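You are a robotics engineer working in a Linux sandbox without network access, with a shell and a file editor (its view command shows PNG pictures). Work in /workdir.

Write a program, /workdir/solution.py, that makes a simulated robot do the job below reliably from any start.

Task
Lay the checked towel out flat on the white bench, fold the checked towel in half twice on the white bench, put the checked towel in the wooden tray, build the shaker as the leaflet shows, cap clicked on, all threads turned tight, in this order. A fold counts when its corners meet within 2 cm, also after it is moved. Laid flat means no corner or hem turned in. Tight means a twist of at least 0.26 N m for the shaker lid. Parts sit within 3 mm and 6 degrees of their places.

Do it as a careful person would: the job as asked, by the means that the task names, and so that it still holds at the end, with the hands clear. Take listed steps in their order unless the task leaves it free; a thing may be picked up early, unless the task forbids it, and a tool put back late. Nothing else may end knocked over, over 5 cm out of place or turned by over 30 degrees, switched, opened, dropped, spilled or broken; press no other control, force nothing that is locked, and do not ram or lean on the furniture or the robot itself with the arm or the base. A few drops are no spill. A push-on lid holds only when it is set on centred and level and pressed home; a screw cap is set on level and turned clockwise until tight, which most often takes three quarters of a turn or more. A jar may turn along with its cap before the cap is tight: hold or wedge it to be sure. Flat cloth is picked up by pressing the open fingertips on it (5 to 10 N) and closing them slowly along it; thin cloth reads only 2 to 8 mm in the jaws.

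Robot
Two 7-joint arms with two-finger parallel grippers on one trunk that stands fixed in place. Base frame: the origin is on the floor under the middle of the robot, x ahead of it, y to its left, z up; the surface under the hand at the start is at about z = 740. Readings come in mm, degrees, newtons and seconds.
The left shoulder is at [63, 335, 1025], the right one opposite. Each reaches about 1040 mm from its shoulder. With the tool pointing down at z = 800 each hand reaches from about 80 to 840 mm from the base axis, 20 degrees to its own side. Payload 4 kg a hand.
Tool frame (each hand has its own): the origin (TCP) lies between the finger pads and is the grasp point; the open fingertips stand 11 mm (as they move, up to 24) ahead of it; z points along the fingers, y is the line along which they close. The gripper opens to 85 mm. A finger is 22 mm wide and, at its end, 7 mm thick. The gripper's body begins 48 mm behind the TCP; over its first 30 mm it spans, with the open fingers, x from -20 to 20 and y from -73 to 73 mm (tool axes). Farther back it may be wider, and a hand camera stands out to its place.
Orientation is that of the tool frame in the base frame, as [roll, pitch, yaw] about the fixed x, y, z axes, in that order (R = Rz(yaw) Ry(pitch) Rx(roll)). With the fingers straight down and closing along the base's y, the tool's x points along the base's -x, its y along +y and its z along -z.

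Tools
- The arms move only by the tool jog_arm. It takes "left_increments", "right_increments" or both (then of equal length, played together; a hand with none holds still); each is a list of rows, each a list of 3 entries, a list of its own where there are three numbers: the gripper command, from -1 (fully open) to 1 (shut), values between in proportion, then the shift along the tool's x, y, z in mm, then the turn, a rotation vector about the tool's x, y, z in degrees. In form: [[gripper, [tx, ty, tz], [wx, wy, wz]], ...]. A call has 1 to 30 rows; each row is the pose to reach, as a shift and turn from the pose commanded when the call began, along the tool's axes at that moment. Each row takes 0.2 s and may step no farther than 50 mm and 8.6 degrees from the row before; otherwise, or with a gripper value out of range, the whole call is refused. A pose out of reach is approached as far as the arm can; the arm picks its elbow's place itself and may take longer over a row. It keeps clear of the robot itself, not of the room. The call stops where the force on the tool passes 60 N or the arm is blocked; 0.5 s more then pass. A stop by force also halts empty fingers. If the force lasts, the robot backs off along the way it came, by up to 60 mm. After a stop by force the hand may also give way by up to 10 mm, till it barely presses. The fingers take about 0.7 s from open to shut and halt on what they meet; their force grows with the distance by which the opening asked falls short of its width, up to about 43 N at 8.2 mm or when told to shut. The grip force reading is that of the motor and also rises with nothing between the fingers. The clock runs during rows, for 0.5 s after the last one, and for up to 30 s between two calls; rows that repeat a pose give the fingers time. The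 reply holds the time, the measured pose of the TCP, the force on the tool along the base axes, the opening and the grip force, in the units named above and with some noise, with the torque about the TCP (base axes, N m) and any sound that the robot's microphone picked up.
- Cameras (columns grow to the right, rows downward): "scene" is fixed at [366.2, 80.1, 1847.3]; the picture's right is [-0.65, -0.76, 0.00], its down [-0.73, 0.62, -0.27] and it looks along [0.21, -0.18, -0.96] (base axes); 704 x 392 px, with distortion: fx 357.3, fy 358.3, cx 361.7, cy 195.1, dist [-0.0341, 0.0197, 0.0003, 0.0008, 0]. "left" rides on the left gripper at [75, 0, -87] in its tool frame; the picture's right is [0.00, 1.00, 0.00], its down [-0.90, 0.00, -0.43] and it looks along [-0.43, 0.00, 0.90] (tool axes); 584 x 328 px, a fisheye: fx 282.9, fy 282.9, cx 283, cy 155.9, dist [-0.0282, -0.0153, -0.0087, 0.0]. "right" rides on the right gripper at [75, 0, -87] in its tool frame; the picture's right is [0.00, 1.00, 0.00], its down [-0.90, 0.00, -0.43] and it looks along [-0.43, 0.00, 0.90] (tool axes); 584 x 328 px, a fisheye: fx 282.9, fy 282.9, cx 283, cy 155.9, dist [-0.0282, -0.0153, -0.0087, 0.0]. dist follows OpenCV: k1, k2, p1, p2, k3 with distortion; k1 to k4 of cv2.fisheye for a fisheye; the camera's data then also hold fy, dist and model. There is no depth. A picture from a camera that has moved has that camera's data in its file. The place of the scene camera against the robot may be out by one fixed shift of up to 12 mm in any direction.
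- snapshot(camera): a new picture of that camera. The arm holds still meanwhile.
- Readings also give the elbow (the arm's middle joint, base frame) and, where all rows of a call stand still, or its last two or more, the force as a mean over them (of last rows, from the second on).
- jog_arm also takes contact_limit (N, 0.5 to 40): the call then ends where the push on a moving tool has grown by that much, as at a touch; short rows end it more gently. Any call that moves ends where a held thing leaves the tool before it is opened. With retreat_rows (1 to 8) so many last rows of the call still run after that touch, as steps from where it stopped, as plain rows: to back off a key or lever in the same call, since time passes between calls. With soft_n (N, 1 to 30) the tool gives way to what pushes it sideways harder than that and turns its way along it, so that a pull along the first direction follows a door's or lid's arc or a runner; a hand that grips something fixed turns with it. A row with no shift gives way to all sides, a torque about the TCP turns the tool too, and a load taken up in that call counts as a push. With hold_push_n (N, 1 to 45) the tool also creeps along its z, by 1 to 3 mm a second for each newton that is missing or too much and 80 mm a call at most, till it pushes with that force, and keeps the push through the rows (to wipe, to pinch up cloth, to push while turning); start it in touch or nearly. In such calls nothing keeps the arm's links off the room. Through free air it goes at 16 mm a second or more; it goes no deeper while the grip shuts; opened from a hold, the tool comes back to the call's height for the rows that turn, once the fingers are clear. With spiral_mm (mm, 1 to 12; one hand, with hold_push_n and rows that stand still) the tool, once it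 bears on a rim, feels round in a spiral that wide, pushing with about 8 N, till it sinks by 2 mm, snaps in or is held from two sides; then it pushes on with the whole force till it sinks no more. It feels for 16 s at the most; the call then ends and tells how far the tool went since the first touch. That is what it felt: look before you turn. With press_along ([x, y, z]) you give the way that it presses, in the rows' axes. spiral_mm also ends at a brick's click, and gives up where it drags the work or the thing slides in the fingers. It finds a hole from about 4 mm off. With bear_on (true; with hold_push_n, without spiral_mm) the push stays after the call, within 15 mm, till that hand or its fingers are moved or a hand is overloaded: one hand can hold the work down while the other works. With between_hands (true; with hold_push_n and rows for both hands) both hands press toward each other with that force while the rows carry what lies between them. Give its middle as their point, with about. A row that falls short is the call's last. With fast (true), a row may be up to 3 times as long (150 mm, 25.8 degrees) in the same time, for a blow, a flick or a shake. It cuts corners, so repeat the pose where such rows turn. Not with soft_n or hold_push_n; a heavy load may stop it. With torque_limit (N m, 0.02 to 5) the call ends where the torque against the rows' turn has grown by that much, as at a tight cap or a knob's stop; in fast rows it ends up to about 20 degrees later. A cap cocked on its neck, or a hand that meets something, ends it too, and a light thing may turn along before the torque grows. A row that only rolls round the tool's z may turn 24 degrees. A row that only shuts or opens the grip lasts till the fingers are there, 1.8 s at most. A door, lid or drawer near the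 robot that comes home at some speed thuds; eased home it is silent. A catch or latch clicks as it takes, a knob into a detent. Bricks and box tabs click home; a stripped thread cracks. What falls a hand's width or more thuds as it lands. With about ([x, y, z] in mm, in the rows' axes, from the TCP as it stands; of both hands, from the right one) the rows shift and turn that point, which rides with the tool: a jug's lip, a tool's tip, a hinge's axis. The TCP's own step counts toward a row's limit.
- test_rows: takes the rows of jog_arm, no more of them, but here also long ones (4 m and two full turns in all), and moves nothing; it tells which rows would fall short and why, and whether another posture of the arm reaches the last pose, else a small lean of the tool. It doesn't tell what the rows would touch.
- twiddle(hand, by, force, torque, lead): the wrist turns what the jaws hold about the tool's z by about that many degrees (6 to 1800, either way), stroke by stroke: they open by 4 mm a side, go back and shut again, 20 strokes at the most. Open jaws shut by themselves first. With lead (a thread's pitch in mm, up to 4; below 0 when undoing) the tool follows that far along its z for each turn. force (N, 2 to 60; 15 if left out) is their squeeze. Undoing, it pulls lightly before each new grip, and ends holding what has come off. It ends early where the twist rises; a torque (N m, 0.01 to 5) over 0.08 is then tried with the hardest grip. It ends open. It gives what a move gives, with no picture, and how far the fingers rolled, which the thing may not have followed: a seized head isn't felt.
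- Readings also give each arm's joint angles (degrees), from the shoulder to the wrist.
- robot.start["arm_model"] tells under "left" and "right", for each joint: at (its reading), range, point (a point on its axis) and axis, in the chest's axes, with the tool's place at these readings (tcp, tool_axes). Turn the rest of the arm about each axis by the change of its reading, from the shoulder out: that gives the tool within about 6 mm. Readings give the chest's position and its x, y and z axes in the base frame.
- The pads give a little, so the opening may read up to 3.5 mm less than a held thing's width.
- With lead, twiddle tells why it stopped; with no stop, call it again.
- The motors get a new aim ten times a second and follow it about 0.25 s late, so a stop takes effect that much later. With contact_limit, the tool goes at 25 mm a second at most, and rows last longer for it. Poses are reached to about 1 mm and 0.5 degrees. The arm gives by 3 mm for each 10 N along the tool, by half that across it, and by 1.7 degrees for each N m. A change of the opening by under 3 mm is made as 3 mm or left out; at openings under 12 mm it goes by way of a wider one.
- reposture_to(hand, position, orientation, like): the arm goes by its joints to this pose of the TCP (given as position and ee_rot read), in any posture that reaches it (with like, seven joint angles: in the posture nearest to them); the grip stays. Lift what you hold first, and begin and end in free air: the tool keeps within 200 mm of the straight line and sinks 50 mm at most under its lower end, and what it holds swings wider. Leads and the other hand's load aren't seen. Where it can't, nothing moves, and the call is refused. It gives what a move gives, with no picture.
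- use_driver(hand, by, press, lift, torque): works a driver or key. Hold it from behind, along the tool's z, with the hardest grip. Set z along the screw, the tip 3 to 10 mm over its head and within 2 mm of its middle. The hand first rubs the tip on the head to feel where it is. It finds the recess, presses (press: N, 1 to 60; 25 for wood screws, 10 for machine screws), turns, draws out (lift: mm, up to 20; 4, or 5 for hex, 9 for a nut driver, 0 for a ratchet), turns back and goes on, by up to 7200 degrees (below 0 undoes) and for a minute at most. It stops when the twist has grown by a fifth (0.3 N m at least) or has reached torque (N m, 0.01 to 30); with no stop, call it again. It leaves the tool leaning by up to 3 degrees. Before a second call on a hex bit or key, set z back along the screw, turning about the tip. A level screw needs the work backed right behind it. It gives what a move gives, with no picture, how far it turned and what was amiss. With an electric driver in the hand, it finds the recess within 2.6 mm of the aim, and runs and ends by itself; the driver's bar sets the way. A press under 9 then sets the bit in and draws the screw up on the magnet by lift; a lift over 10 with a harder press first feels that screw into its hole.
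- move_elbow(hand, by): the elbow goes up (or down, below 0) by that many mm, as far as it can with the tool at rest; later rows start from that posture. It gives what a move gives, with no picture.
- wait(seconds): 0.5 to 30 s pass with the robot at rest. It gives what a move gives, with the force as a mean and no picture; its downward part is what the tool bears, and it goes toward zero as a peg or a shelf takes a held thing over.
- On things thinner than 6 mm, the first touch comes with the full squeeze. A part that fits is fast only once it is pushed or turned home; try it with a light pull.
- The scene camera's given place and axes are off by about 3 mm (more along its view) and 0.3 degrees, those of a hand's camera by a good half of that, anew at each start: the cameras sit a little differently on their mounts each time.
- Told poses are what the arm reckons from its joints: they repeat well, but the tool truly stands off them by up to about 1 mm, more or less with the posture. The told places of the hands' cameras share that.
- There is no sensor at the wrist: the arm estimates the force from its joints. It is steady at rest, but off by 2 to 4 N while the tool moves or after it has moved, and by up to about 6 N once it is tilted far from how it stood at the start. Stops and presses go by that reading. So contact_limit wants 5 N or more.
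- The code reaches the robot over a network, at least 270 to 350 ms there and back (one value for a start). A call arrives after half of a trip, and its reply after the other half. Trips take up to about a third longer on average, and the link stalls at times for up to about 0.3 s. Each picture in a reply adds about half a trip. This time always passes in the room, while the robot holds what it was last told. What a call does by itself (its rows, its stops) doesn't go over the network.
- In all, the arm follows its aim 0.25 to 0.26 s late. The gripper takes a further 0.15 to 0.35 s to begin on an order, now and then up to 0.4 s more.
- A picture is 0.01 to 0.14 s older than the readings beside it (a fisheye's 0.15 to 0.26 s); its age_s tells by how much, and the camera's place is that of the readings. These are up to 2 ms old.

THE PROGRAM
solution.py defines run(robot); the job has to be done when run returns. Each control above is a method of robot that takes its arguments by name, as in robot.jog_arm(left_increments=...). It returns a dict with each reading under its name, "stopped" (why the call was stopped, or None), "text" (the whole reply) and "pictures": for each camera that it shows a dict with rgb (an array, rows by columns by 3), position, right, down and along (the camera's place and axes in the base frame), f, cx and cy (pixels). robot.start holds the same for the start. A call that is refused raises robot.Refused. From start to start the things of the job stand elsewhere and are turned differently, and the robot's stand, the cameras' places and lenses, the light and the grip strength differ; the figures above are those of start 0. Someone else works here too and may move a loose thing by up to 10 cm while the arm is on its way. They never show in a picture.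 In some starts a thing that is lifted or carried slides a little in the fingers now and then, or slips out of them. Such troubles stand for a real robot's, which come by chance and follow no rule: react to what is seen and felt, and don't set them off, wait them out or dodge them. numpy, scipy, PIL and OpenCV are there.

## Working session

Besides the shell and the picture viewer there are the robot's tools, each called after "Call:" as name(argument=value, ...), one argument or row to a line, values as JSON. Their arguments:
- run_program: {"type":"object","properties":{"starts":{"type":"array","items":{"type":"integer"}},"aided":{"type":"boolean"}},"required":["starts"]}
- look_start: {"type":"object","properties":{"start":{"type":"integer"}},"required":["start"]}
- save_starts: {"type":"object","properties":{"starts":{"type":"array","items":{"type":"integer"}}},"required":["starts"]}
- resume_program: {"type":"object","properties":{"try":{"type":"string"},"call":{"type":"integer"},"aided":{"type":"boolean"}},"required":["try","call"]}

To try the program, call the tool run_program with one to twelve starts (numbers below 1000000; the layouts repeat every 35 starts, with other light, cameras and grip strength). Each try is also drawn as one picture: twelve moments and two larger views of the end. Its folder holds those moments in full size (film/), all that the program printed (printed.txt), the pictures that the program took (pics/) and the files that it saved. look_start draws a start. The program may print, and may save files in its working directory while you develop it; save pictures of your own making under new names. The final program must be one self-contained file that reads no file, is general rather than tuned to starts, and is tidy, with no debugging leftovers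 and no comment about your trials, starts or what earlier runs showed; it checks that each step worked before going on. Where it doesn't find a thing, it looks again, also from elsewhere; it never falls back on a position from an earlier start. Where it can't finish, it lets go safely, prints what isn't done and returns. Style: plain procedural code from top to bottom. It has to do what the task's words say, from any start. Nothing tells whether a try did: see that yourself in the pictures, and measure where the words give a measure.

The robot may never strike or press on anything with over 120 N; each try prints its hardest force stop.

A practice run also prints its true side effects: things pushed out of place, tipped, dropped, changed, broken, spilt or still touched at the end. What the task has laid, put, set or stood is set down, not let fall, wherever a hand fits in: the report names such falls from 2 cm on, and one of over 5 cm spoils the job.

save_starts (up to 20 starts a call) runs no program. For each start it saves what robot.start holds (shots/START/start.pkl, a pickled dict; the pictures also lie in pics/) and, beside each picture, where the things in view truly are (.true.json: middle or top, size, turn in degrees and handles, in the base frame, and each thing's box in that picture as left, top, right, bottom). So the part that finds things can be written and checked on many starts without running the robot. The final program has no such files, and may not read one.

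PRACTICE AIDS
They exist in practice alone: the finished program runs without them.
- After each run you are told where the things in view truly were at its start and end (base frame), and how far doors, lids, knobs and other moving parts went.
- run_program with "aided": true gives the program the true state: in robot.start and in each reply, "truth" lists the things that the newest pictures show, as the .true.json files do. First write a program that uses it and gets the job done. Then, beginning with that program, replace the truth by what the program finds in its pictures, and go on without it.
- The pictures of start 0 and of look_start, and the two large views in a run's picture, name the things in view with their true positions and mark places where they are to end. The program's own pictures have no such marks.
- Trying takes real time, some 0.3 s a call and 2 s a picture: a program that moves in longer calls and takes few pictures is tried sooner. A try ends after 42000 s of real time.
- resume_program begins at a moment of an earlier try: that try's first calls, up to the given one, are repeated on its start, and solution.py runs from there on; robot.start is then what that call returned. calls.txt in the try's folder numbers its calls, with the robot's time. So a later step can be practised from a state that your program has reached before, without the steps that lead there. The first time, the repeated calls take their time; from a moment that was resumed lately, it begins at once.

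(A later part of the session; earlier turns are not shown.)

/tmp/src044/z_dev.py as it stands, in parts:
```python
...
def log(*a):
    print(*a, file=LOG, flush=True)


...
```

View /tmp/v.png

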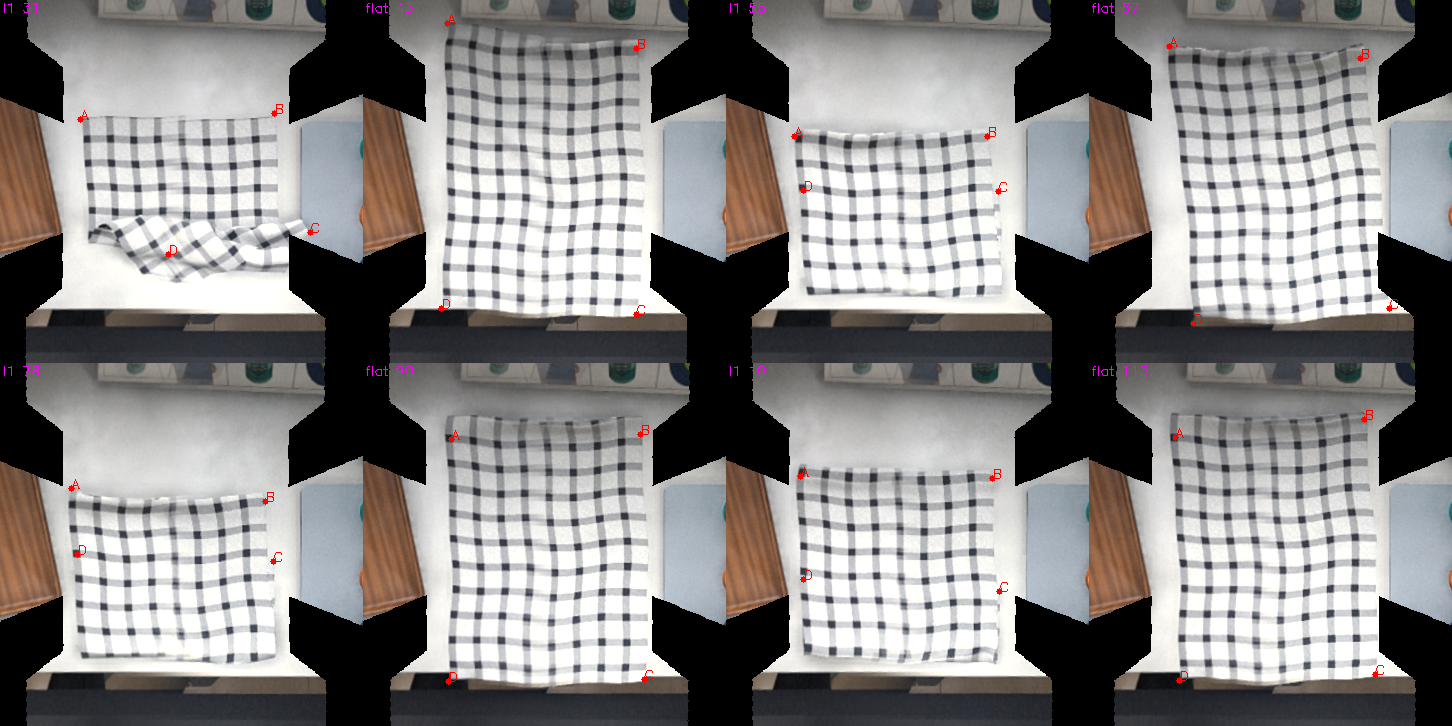

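```bash
cd /workdir; cat > /tmp/n12.py <<'E'
import sys,re,glob,ast,numpy as np
for d in sorted(glob.glob('/workdir/runs/0[34]*')):
    n=int(d.split('/')[-1][:3])
    if n<int(sys.argv[1]): continue
    try: L=open(d+'/log.txt').read().split('STEP the first fold')[0].split('\n')
    except: continue
    out=[];T=None;foot=None
    for l in L:
        k=re.search(r'>> scene \[.*?\] (\S+) \[(\d+), (\d+)\]',l)
        if k: edge=float(k[1]);foot=(int(k[2]),int(k[3]))
        k=re.search(r'>> foot \[(\d+), (\d+)\]',l)
        if k: foot=(int(k[1]),int(k[2]))
        k=re.match(r'\s+TW (.*?) (\d+) (\[\[.*\]\]) (\S+) (\S+)',l)
        if k: T=np.array(ast.literal_eval(k[3]),float);tag=k[1];op=k[4];top=k[5]
        k=re.search(r'>> rows \[(.*?)\] (.*)',l)
        if k and T is not None:
            if tag=='flat': out.append(f"FLAT AD {np.linalg.norm(T[0]-T[3]):.0f} BC {np.linalg.norm(T[1]-T[2]):.0f} AB {np.linalg.norm(T[0]-T[1]):.0f} CD {np.linalg.norm(T[2]-T[3]):.0f} z {T[0,2]-740:.0f},{T[1,2]-740:.0f} {op} top {float(top)-740:.0f} gapR {foot[0]-T[1,0]:.0f} gapL {foot[1]-T[0,0]:.0f} "+' '.join(k[2].strip('[]').split()))
            else: out.append('l1 '+' '.join(k[2].strip('[]').split()[:3]))
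    if out: print(d.split('/')[-1].replace('_start',' ').ljust(8),f'e{edge:.0f}',' | '.join(out)[:200])
E
python3 /tmp/n12.py 39
```

```text
039 1018 e379 l1 32 34 32 | FLAT AD 454 BC 455 AB 302 CD 314 z 11,1 1.0 top 11 gapR -15 gapL -6 18 32 32 32 36 38 28 28
039 1024 e281 l1 32 34 34 | FLAT AD 442 BC 456 AB 313 CD 316 z 3,1 1.0 top 9 gapR -2 gapL -3 32 32 32 32 34 8 30 28
039 1025 e281 l1 34 34 32 | FLAT AD 452 BC 450 AB 308 CD 314 z 10,1 1.0 top 10 gapR 28 gapL -11 30 30 32 32 36 38 30 20
039 1026 e283 l1 34 32 34 | FLAT AD 450 BC 451 AB 299 CD 315 z 9,17 1.0 top 17 gapR 2 gapL -7 32 32 34 34 34 36 28 28
039 1028 e281 l1 34 36 36 | FLAT AD 452 BC 453 AB 311 CD 313 z 5,2 1.0 top 11 gapR -7 gapL 28 28 36 36 34 32 32 30 30
039 1031 e330 l1 32 34 30 | FLAT AD 454 BC 453 AB 310 CD 316 z 7,7 1.0 top 11 gapR -15 gapL -9 30 28 30 28 40 40 32 32
039 1033 e379 l1 34 34 32 | FLAT AD 449 BC 447 AB 310 CD 314 z 8,5 0.99 top 14 gapR 11 gapL -11 30 32 32 30 36 10 30 32
039 1035 e232 l1 32 34 34 | FLAT AD 453 BC 454 AB 310 CD 314 z 10,2 1.0 top 10 gapR -6 gapL 2 30 32 34 32 34 36 30 32
039 1044 e381 l1 34 34 36 | FLAT AD 454 BC 449 AB 312 CD 315 z 1,8 1.0 top 19 gapR -8 gapL 20 18 32 34 34 34 36 32 32
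039 1045 e230 l1 34 36 32 | FLAT AD 452 BC 454 AB 307 CD 315 z 7,3 1.0 top 12 gapR -10 gapL -13 30 32 34 30 34 38 18 24
039 17   e229 l1 32 34 36 | FLAT AD 452 BC 455 AB 309 CD 315 z 1,1 1.0 top 11 gapR -10 gapL 11 28 34 36 32 34 34 26 26
040 1015 e330 l1 34 34 34 | FLAT AD 434 BC 454 AB 311 CD 313 z 1,1 1.0 top 19 gapR -7 gapL 45 28 34 34 32 32 8 16 18
040 1016 e380 l1 32 34 34 | FLAT AD 447 BC 448 AB 313 CD 315 z 7,1 0.98 top 11 gapR 19 gapL -3 24 28 32 32 36 8 30 28
040 1022 e330 l1 34 36 36 | FLAT AD 457 BC 453 AB 313 CD 315 z 1,1 1.0 top 11 gapR -11 gapL 1 30 36 36 36 32 34 32 32
040 1029 e279 l1 34 34 34 | FLAT AD 455 BC 457 AB 310 CD 315 z 5,1 1.0 top 10 gapR 6 gapL 1 30 34 36 34 34 34 30 22
040 1030 e382 l1 22 28 18 | FLAT AD 375 BC 411 AB 283 CD 315 z 1,20 0.9 top 25 gapR -19 gapL 25 8 8 8 8 8 8 8 8 | l1 34 32 32 | FLAT AD 457 BC 450 AB 309 CD 315 z 1,3 1.0 top 13 gapR -1 gapL -6 26 30 32 32 36 38 32
040 1036 e332 l1 32 34 32 | FLAT AD 455 BC 453 AB 310 CD 315 z 1,1 1.0 top 10 gapR -6 gapL 36 26 30 32 30 36 8 30 28
040 1037 e330 l1 34 34 22 | FLAT AD 458 BC 447 AB 289 CD 316 z 1,1 1.0 top 14 gapR 5 gapL 10 16 36 34 32 36 8 32 30
040 1038 e332 l1 34 34 36 | FLAT AD 455 BC 450 AB 297 CD 315 z 1,19 1.0 top 19 gapR 5 gapL 8 28 32 34 32 34 36 28 28
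040 1040 e380 l1 34 34 34 | FLAT AD 458 BC 448 AB 303 CD 316 z 1,9 1.0 top 19 gapR -16 gapL 15 16 28 34 34 34 36 32 30
040 1042 e382 l1 32 34 32 | FLAT AD 452 BC 453 AB 310 CD 315 z 8,3 1.0 top 13 gapR -13 gapL -1 28 32 34 32 34 8 26 28
040 1043 e328 l1 34 34 34 | FLAT AD 457 BC 447 AB 307 CD 315 z 1,1 1.0 top 13 gapR -15 gapL 11 28 32 34 34 32 36 30 24
040 1047 e382 l1 34 34 32 | FLAT AD 453 BC 451 AB 309 CD 314 z 10,4 1.0 top 13 gapR -5 gapL -9 28 30 32 30 36 38 30 24
041 0    e331 l1 32 34 32 | FLAT AD 456 BC 457 AB 313 CD 315 z 1,1 1.0 top 9 gapR -15 gapL 26 30 32 32 32 36 8 32 32
041 1    e383 l1 32 34 34 | FLAT AD 450 BC 448 AB 309 CD 314 z 1,2 0.99 top 13 gapR 29 gapL -4 28 26 34 32 34 8 30 28
041 14   e279 l1 34 34 36 | FLAT AD 455 BC 455 AB 303 CD 315 z 6,16 1.0 top 16 gapR 3 gapL -1 30 34 36 32 34 8 30 32
041 17   e229 l1 34 34 36 | FLAT AD 454 BC 450 AB 307 CD 315 z 1,2 1.0 top 12 gapR -3 gapL 12 24 32 36 32 32 34 28 28
041 2    e382 l1 32 34 34 | FLAT AD 455 BC 451 AB 308 CD 315 z 1,3 1.0 top 12 gapR -5 gapL -4 28 32 32 28 34 8 28 28
041 20   e230 l1 34 34 34 | FLAT AD 455 BC 454 AB 312 CD 315 z 7,1 1.0 top 10 gapR -7 gapL -5 30 34 36 34 34 8 30 22
041 21   e328 l1 34 36 38 | FLAT AD 455 BC 454 AB 308 CD 315 z 1,2 1.0 top 11 gapR -8 gapL 37 24 8 36 34 32 34 30 30
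041 23   e330 l1 34 34 34 | FLAT AD 455 BC 437 AB 307 CD 315 z 1,1 1.0 top 19 gapR 14 gapL -11 18 30 32 34 36 38 30 26
041 27   e381 l1 34 34 36 | FLAT AD 453 BC 453 AB 308 CD 315 z 5,3 1.0 top 11 gapR -4 gapL 0 30 34 36 34 32 34 26 24
041 28   e331 l1 34 34 34 | FLAT AD 454 BC 434 AB 304 CD 313 z 9,3 1.0 top 18 gapR -7 gapL 6 20 30 32 30 34 36 28 22
041 32   e381 l1 34 34 36 | FLAT AD 456 BC 446 AB 297 CD 315 z 1,1 1.0 top 12 gapR 2 gapL -6 28 34 36 34 34 36 32 28
041 9    e281 l1 34 34 34 | FLAT AD 445 BC 447 AB 295 CD 314 z 12,1 1.0 top 17 gapR 8 gapL -12 26 32 34 32 32 32 14 16
043 1052 e383 l1 34 34 32 | FLAT AD 455 BC 452 AB 308 CD 316 z 7,3 1.0 top 13 gapR -8 gapL -8 28 30 32 30 38 10 28 32
043 1054 e330 l1 32 34 36 | FLAT AD 456 BC 452 AB 309 CD 313 z 1,1 1.0 top 10 gapR -5 gapL 26 24 34 36 36 30 32 28 28
043 1055 e381 l1 34 8 8 | FLAT AD 456 BC 438 AB 296 CD 312 z 1,1 1.0 top 17 gapR -6 gapL 15 16 34 36 36 32 34 30 28
043 1056 e330 l1 34 28 8 | FLAT AD 456 BC 449 AB 312 CD 315 z 1,1 1.0 top 13 gapR -10 gapL 34 20 34 36 36 34 36 28 30
043 1058 e381 l1 34 36 34 | FLAT AD 443 BC 449 AB 309 CD 315 z 6,1 1.0 top 11 gapR 20 gapL -4 28 34 34 34 34 36 32 24
043 1062 e331 l1 32 36 36 | FLAT AD 453 BC 436 AB 310 CD 315 z 8,1 1.0 top 19 gapR 29 gapL -13 18 32 36 34 34 36 30 32
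043 1074 e282 l1 34 34 34 | FLAT AD 453 BC 454 AB 309 CD 313 z 10,3 1.0 top 10 gapR 6 gapL -14 32 34 34 34 32 36 30 24
043 1076 e384 l1 34 34 32 | FLAT AD 455 BC 450 AB 310 CD 315 z 1,1 1.0 top 13 gapR -12 gapL -11 20 32 34 30 34 38 24 28
043 1077 e383 l1 32 34 34 | FLAT AD 456 BC 453 AB 307 CD 314 z 1,1 1.0 top 10 gapR -7 gapL 2 26 32 34 34 32 36 30 30
043 1081 e331 l1 34 34 34 | FLAT AD 455 BC 455 AB 311 CD 314 z 1,1 1.0 top 10 gapR -7 gapL 0 26 34 36 34 34 36 28 30
043 1083 e382 l1 34 34 36 | FLAT AD 457 BC 450 AB 309 CD 314 z 1,3 1.0 top 14 gapR -3 gapL -8 24 34 36 34 32 36 30 32
043 1084 e379 l1 32 34 34 | FLAT AD 452 BC 448 AB 307 CD 313 z 5,2 1.0 top 10 gapR 3 gapL -15 26 34 34 32 34 34 26 22
044 1087 e380 l1 34 36 36 | FLAT AD 450 BC 445 AB 305 CD 314 z 9,1 1.0 top 15 gapR -3 gapL -16 26 28 36 34 34 8 18 18
044 1088 e382 l1 32 32 32 | FLAT AD 442 BC 455 AB 302 CD 314 z 6,1 0.99 top 19 gapR -9 gapL 8 22 18 14 20 34 36 22 26
044 1094 e281 l1 34 32 34 | FLAT AD 452 BC 433 AB 312 CD 316 z 7,1 1.0 top 19 gapR 18 gapL -5 14 22 32 32 36 38 30 20
044 1098 e282 l1 34 34 34 | FLAT AD 452 BC 454 AB 310 CD 315 z 6,3 1.0 top 12 gapR -6 gapL 28 28 32 34 32 36 8 26 30
044 1101 e331 l1 34 36 36 | FLAT AD 451 BC 456 AB 307 CD 315 z 1,1 1.0 top 9 gapR -8 gapL -1 26 8 38 36 30 32 24 26
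044 1102 e231 l1 34 34 32 | FLAT AD 456 BC 425 AB 305 CD 313 z 1,1 0.98 top 19 gapR 17 gapL -15 16 8 12 14 32 38 36 30 | l1 12 10 12 | FLAT AD 445 BC 402 AB 308 CD 314 z 3,9 0.95 top 32 gapR 33 gapL 22 8 8 10 10 16
044 1103 e381 l1 34 34 34 | FLAT AD 442 BC 449 AB 312 CD 314 z 7,1 0.99 top 10 gapR 11 gapL -4 28 32 32 36 36 8 32 32
044 1104 e333 l1 32 34 32 | FLAT AD 454 BC 453 AB 309 CD 315 z 1,1 1.0 top 10 gapR -7 gapL 28 26 30 32 30 36 36 28 26
044 1107 e333 l1 32 34 34 | FLAT AD 458 BC 449 AB 294 CD 316 z 1,17 1.0 top 20 gapR -8 gapL 1 26 18 18 16 8 36 30 32 | l1 32 34 34 | FLAT AD 457 BC 453 AB 302 CD 316 z 1,17 1.0 top 17 gapR -2 gapL 2 32 32 32 30 36 
044 1114 e379 l1 32 34 34 | FLAT AD 454 BC 455 AB 311 CD 315 z 4,1 1.0 top 9 gapR -7 gapL 20 28 32 34 32 34 8 32 30
044 1115 e231 l1 34 34 34 | FLAT AD 454 BC 454 AB 310 CD 314 z 1,1 1.0 top 11 gapR -8 gapL -5 28 34 36 34 34 34 30 26
044 1119 e380 l1 32 34 36 | FLAT AD 454 BC 456 AB 310 CD 312 z 7,2 1.0 top 9 gapR -8 gapL -16 30 32 34 32 34 36 32 22
```

```bash
cd /workdir; ls; ls runs | tail -20; ls /tmp/*.py | head -80; wc -l src/*.py
```

```text
base.py
build.py
c2.py
c3.py
c4.py
cloth.py
ds.py
ed.py
elb.py
eyes.py
eyes2.py
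final_035.py
ld.py
lg.sh
lg2.sh
lib0.py
mkwhich.py
mock.py
mock2.py
mont.py
old_solution_029.py
ov.py
ov2.py
pics
pv.py
runs
see.py
sh.py
shl.sh
shots
sm.py
sm2.py
sm3.py
solution.py
src
start0
t1.py
t10.py
t11.py
t12.py
t13.py
t14.py
t15.py
t16.py
t17.py
t18.py
t19.py
t2.py
t20.py
t21.py
t3.py
t4.py
t5.py
t6.py
t7.py
t8.py
t9.py
tc.py
vt.py
vt1.py
vt2.py
vt3.py
vt4.py
vt5.py
vt6.py
which.py
043_start1058
043_start1062
043_start1074
043_start1076
043_start1077
043_start1081
043_start1083
043_start1084
044_start1087
044_start1088
044_start1094
044_start1098
044_start1101
044_start1102
044_start1103
044_start1104
044_start1107
044_start1114
044_start1115
044_start1119
/tmp/a1.py
/tmp/a2.py
/tmp/a3.py
/tmp/a4.py
/tmp/a5.py
/tmp/a6.py
/tmp/b1.py
/tmp/b2.py
/tmp/b3.py
/tmp/b4.py
/tmp/b5.py
/tmp/b6.py
/tmp/b7.py
/tmp/c1.py
/tmp/c2.py
/tmp/c3.py
/tmp/c4.py
/tmp/chk.py
/tmp/d1.py
/tmp/d2.py
/tmp/d3.py
/tmp/d4.py
/tmp/d5.py
/tmp/e1.py
/tmp/e2.py
/tmp/e40.py
/tmp/e41.py
/tmp/e42.py
/tmp/ed36.py
/tmp/ed36b.py
/tmp/ed39.py
/tmp/ed42.py
/tmp/ed42b.py
/tmp/ed42c.py
/tmp/ed44.py
/tmp/f1.py
/tmp/f2.py
/tmp/f3.py
/tmp/f4.py
/tmp/f5.py
/tmp/f6.py
/tmp/f7.py
/tmp/f8.py
/tmp/fin.py
/tmp/g1.py
/tmp/h1.py
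/tmp/k.py
/tmp/k1.py
/tmp/k2.py
/tmp/k3.py
/tmp/lat.py
/tmp/m1.py
/tmp/m2.py
/tmp/ms.py
/tmp/n1.py
/tmp/n10.py
/tmp/n11.py
/tmp/n12.py
/tmp/n2.py
/tmp/n3.py
/tmp/n4.py
/tmp/n5.py
/tmp/n6.py
/tmp/n7.py
/tmp/n8.py
/tmp/n9.py
/tmp/names.py
/tmp/o.py
/tmp/probe.py
/tmp/q1.py
/tmp/q2.py
/tmp/q3.py
/tmp/r.py
/tmp/s1.py
/tmp/s2.py
/tmp/s3.py
/tmp/s4.py
/tmp/s5.py
/tmp/tv.py
/tmp/tv2.py
  240 src/a_motion.py
  392 src/b_eyes.py
  571 src/c_towel.py
  546 src/d_shaker.py
    3 src/variants.py
  150 src/z_dev.py
 1902 total
```

```bash
cd /workdir; cat src/a_motion.py
```

```text
"""Lays the towel flat, folds it twice, puts it in the tray and builds the shaker. Units: mm, degrees, newtons."""
import math
import re

import cv2
import numpy as np
from scipy.optimize import least_squares, minimize
from scipy.spatial.transform import Rotation

TOP = 740.0
UP = np.array([0.0, 0.0, 1.0])
HANDS = ("left", "right")
SHOULDER = {"left": np.array([63.0, 335.0, 1025.0]), "right": np.array([63.0, -335.0, 1025.0])}
UPRIGHT = (0, 0, 0)

now = {}    # the robot, its last reply, what it has heard, and the opening last asked of each hand
aim = {}    # the yaw and tilt with which each hand carries the cloth
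scene = {}  # what the cameras have found


class Trouble(Exception):
    """A step has not worked."""


# ---------------------------------------------------------------- geometry

def unit(v):
    return np.array(v, float) / np.linalg.norm(v)


def heading(angle):
    return np.array([math.cos(math.radians(angle)), math.sin(math.radians(angle)), 0.0])


def bearing(v):
    return math.degrees(math.atan2(v[1], v[0]))


def left_of(v):
    return np.array([-v[1], v[0]])


def turn(vector):
    return Rotation.from_rotvec(np.asarray(vector, float), degrees=True).as_matrix()


def turn_vector(r):
    return Rotation.from_matrix(r).as_rotvec(degrees=True)


def down(yaw):
    """Fingers straight down, with the hand's camera on the side that yaw points to."""
    return turn(UP * yaw) @ np.diag([1.0, -1.0, -1.0])


def yaw_across(direction, near):
    """The yaw nearest to near at which the fingers close along this direction."""
    return (bearing(direction) - near) % 180 - 90 + near


def tip_reach(opening):
    """How far the fingertips stand ahead of the TCP."""
    return math.sqrt(57 ** 2 - (opening / 2 - 5.5) ** 2) - 33


def wrist_span(hand, p, r):
    return np.linalg.norm(p - 309.5 * r[:, 2] - SHOULDER[hand])


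def lean(hand, p, yaw, tilt=UPRIGHT, nearest=290):
    """Fingers down and tilted as asked, leant further where the wrist would be too far from the shoulder or too near."""
    axis, r, angle = heading(bearing(p - SHOULDER[hand]) - 90), turn(tilt) @ down(yaw), 0.0
    while wrist_span(hand, p, turn(axis * angle) @ r) > 720 and angle < 75:
        angle += 0.5
    while wrist_span(hand, p, turn(axis * angle) @ r) < nearest and angle > -45:
        angle -= 0.5
    return turn(axis * angle) @ r


def by_tips(hand, tips, yaw, tilt=UPRIGHT, opening=0):
    """The pose that has the point between the fingertips at tips."""
    r = lean(hand, tips + 24 * UP, yaw, tilt)
    return tips - tip_reach(opening) * r[:, 2], r, opening


def by_finger(point, r, opening, side):
    """The pose that has the tip of one finger at this point; the other lies to this side along the tool's y."""
    return point - r[:, 2] * tip_reach(opening) + side * r[:, 1] * opening / 2, r, opening


def level_tilt(hand, tips, yaw):
    """The least tilt with which the hand reaches this place while its two fingertips stay level."""
    tilts = [heading(yaw + 90) * angle for angle in sorted(range(-15, 16), key=abs)]
    return next((tilt for tilt in tilts if wrist_span(hand, tips + 24 * UP, turn(tilt) @ down(yaw)) < 719), UPRIGHT)


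def rolled(hand, tips, roll, least_pitch=0):
    """Fingers closing sideways and pointing to the left by roll."""
    for pitch in np.arange(least_pitch, 30.5, 0.5):
        tilt = turn([roll, 0, 0]) @ turn([0, pitch, 0])
        r = tilt @ down(0)
        if wrist_span(hand, tips - 24 * r[:, 2], r) >= 262:
            break
    return lean(hand, tips + 24 * UP, 0, turn_vector(tilt), 240)


def line(p0, r0, p, r, opening, step=45, count=1):
    """The poses along a straight way, in at least count rows."""
    w = turn_vector(r @ r0.T)
    count = max(count, math.ceil(np.linalg.norm(p - p0) / step), math.ceil(np.linalg.norm(w) / 7.5))
    return [(p0 + (p - p0) * k / count, turn(w * k / count) @ r0, opening) for k in range(1, count + 1)]


def jaws_first(path):
    """The fingers follow an order later than the arm does, so they get theirs two rows early."""
    return [(p, r, later[2]) for (p, r, _), later in zip(path, path[2:] + path[-1:] * 2)]


def tool_pose(hand, angles):
    model = now["robot"].start["arm_model"][hand]
    r, p = np.eye(3), np.array(now["robot"].start["chest position"], float)
    for axis, point, at, angle in zip(model["axis"], model["point"], model["at"], angles):
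        step = turn(unit(axis) * (angle - at))
        p, r = p + r @ (point - step @ point), r @ step
    return r @ model["tcp"] + p, r @ np.array(model["tool_axes"]).T


def upright_posture(hand, p, r):
    """Joint angles for this pose with the elbow up."""
    model = now["robot"].start["arm_model"][hand]
    limits = np.array(model["range"])

    def miss(angles):
        position, orientation = tool_pose(hand, angles)
        return np.r_[position - p, 5 * turn_vector(orientation @ r.T), 0.05 * angles[2]]
    best = None
    for roll in (0, 110, -110):
        first = [bearing(p - SHOULDER[hand]) * model["axis"][0][2], 25, 0, 85, 0, 70, roll]
        fit = least_squares(miss, first, bounds=(limits[:, 0] + 3, limits[:, 1] - 3), max_nfev=40)
        if best is None or fit.cost < best.cost - 0.1:
            best = fit
        if best.cost < 0.05:
            break
    return best.x


# ---------------------------------------------------------------- readings and motion

def pos(hand):
    return np.array(now["reply"][hand + "_position"], float)


def rot(hand):
    return Rotation.from_euler("xyz", now["reply"][hand + "_ee_rot"], degrees=True).as_matrix()


def tip(hand, opening=0):
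    return pos(hand) + tip_reach(opening) * rot(hand)[:, 2]


def gap(hand):
    return now["reply"][hand + "_finger_gap"]


def here(hand, opening, shift=(0, 0, 0)):
    return pos(hand) + shift, rot(hand), opening


def call(control, **arguments):
    """Runs one of the robot's controls, and gives the reason why it stopped, or an empty text."""
    now["reply"] = reply = getattr(now["robot"], control)(**arguments)
    log_reply(control, arguments, reply)  #dev
    now["heard"] += "".join(re.findall(r"heard:.*", reply["text"]))
    stopped = reply["stopped"] or ""
    if "blocked" in stopped or "passed its limit" in stopped:
        raise Trouble("an arm met something on its way")
    return stopped


def rows_to(hand, path):
    p0, r0 = pos(hand), rot(hand)
    return [[float(np.clip(1 - opening / 42.5, -1, 1)), (r0.T @ (p - p0)).tolist(), turn_vector(r0.T @ r).tolist()]
            for p, r, opening in path]


def play(paths, **options):
    """Takes one hand or both through lists of (position, orientation, opening). Gives the reason for a stop."""
    fine = {hand: [here(hand, 0)] for hand in paths}
    for poses in zip(*paths.values()):
        count = max(len(line(*fine[hand][-1][:2], *pose, 48)) for hand, pose in zip(paths, poses))
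        for hand, pose in zip(paths, poses):
            fine[hand] += line(*fine[hand][-1][:2], *pose, 48, count)
    stopped = call("jog_arm", **{hand + "_increments": rows_to(hand, path[1:31]) for hand, path in fine.items()}, **options)
    now.update({hand: path[:31][-1][2] for hand, path in fine.items()})
    done = int(re.search(r"row (\d+)|$", stopped)[1] or 30)
    still_held = "left the tool" in stopped and all(gap(hand) > 0.4 for hand in paths)
    rest = {hand: path[done + 1:] for hand, path in fine.items() if path[done + 1:]}
    if stopped and not still_held:
        return stopped
    return play(rest, **options) if rest else ""


def move(hand, p, r=None, opening=None, step=45, **options):
    r, opening = rot(hand) if r is None else r, now[hand] if opening is None else opening
    return play({hand: line(pos(hand), rot(hand), np.array(p, float), r, opening, step)}, **options)


def glide(goals):
    """Straight ways for one hand or both, ending together."""
    play({hand: [goal] for hand, goal in goals.items()})


def swing(hand, p, r):
    """Goes to a pose by the joints, and ends with the elbow up."""
    p = np.array(p, float)
    try:
        call("reposture_to", hand=hand, position=p.tolist(), like=upright_posture(hand, p, r).tolist(),
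             orientation=Rotation.from_matrix(r).as_euler("xyz", degrees=True).tolist())
    except now["robot"].Refused:
        log("    >> REFUSED swing", hand, p.round())  #dev
        move(hand, p, r)


def jaws(hand, opening):
    play({hand: [here(hand, opening)]})


def sink(hand, z, limit=6):
    """Goes gently down to this height. Tells whether it touched something on the way."""
    return "changed by" in move(hand, np.r_[pos(hand)[:2], z], step=2.5, contact_limit=limit)


def bear(paths, newtons, **options):
    """Presses with this force over and above what the hands read in free air."""
    idle = np.mean([now["reply"][hand + "_force"][2] for hand in paths])
    return play(paths, hold_push_n=float(np.clip(newtons + idle, max(4, newtons - 3), min(45, newtons + 8))), **options)


def downward(hand):
    return (-rot(hand)[2]).tolist()
```

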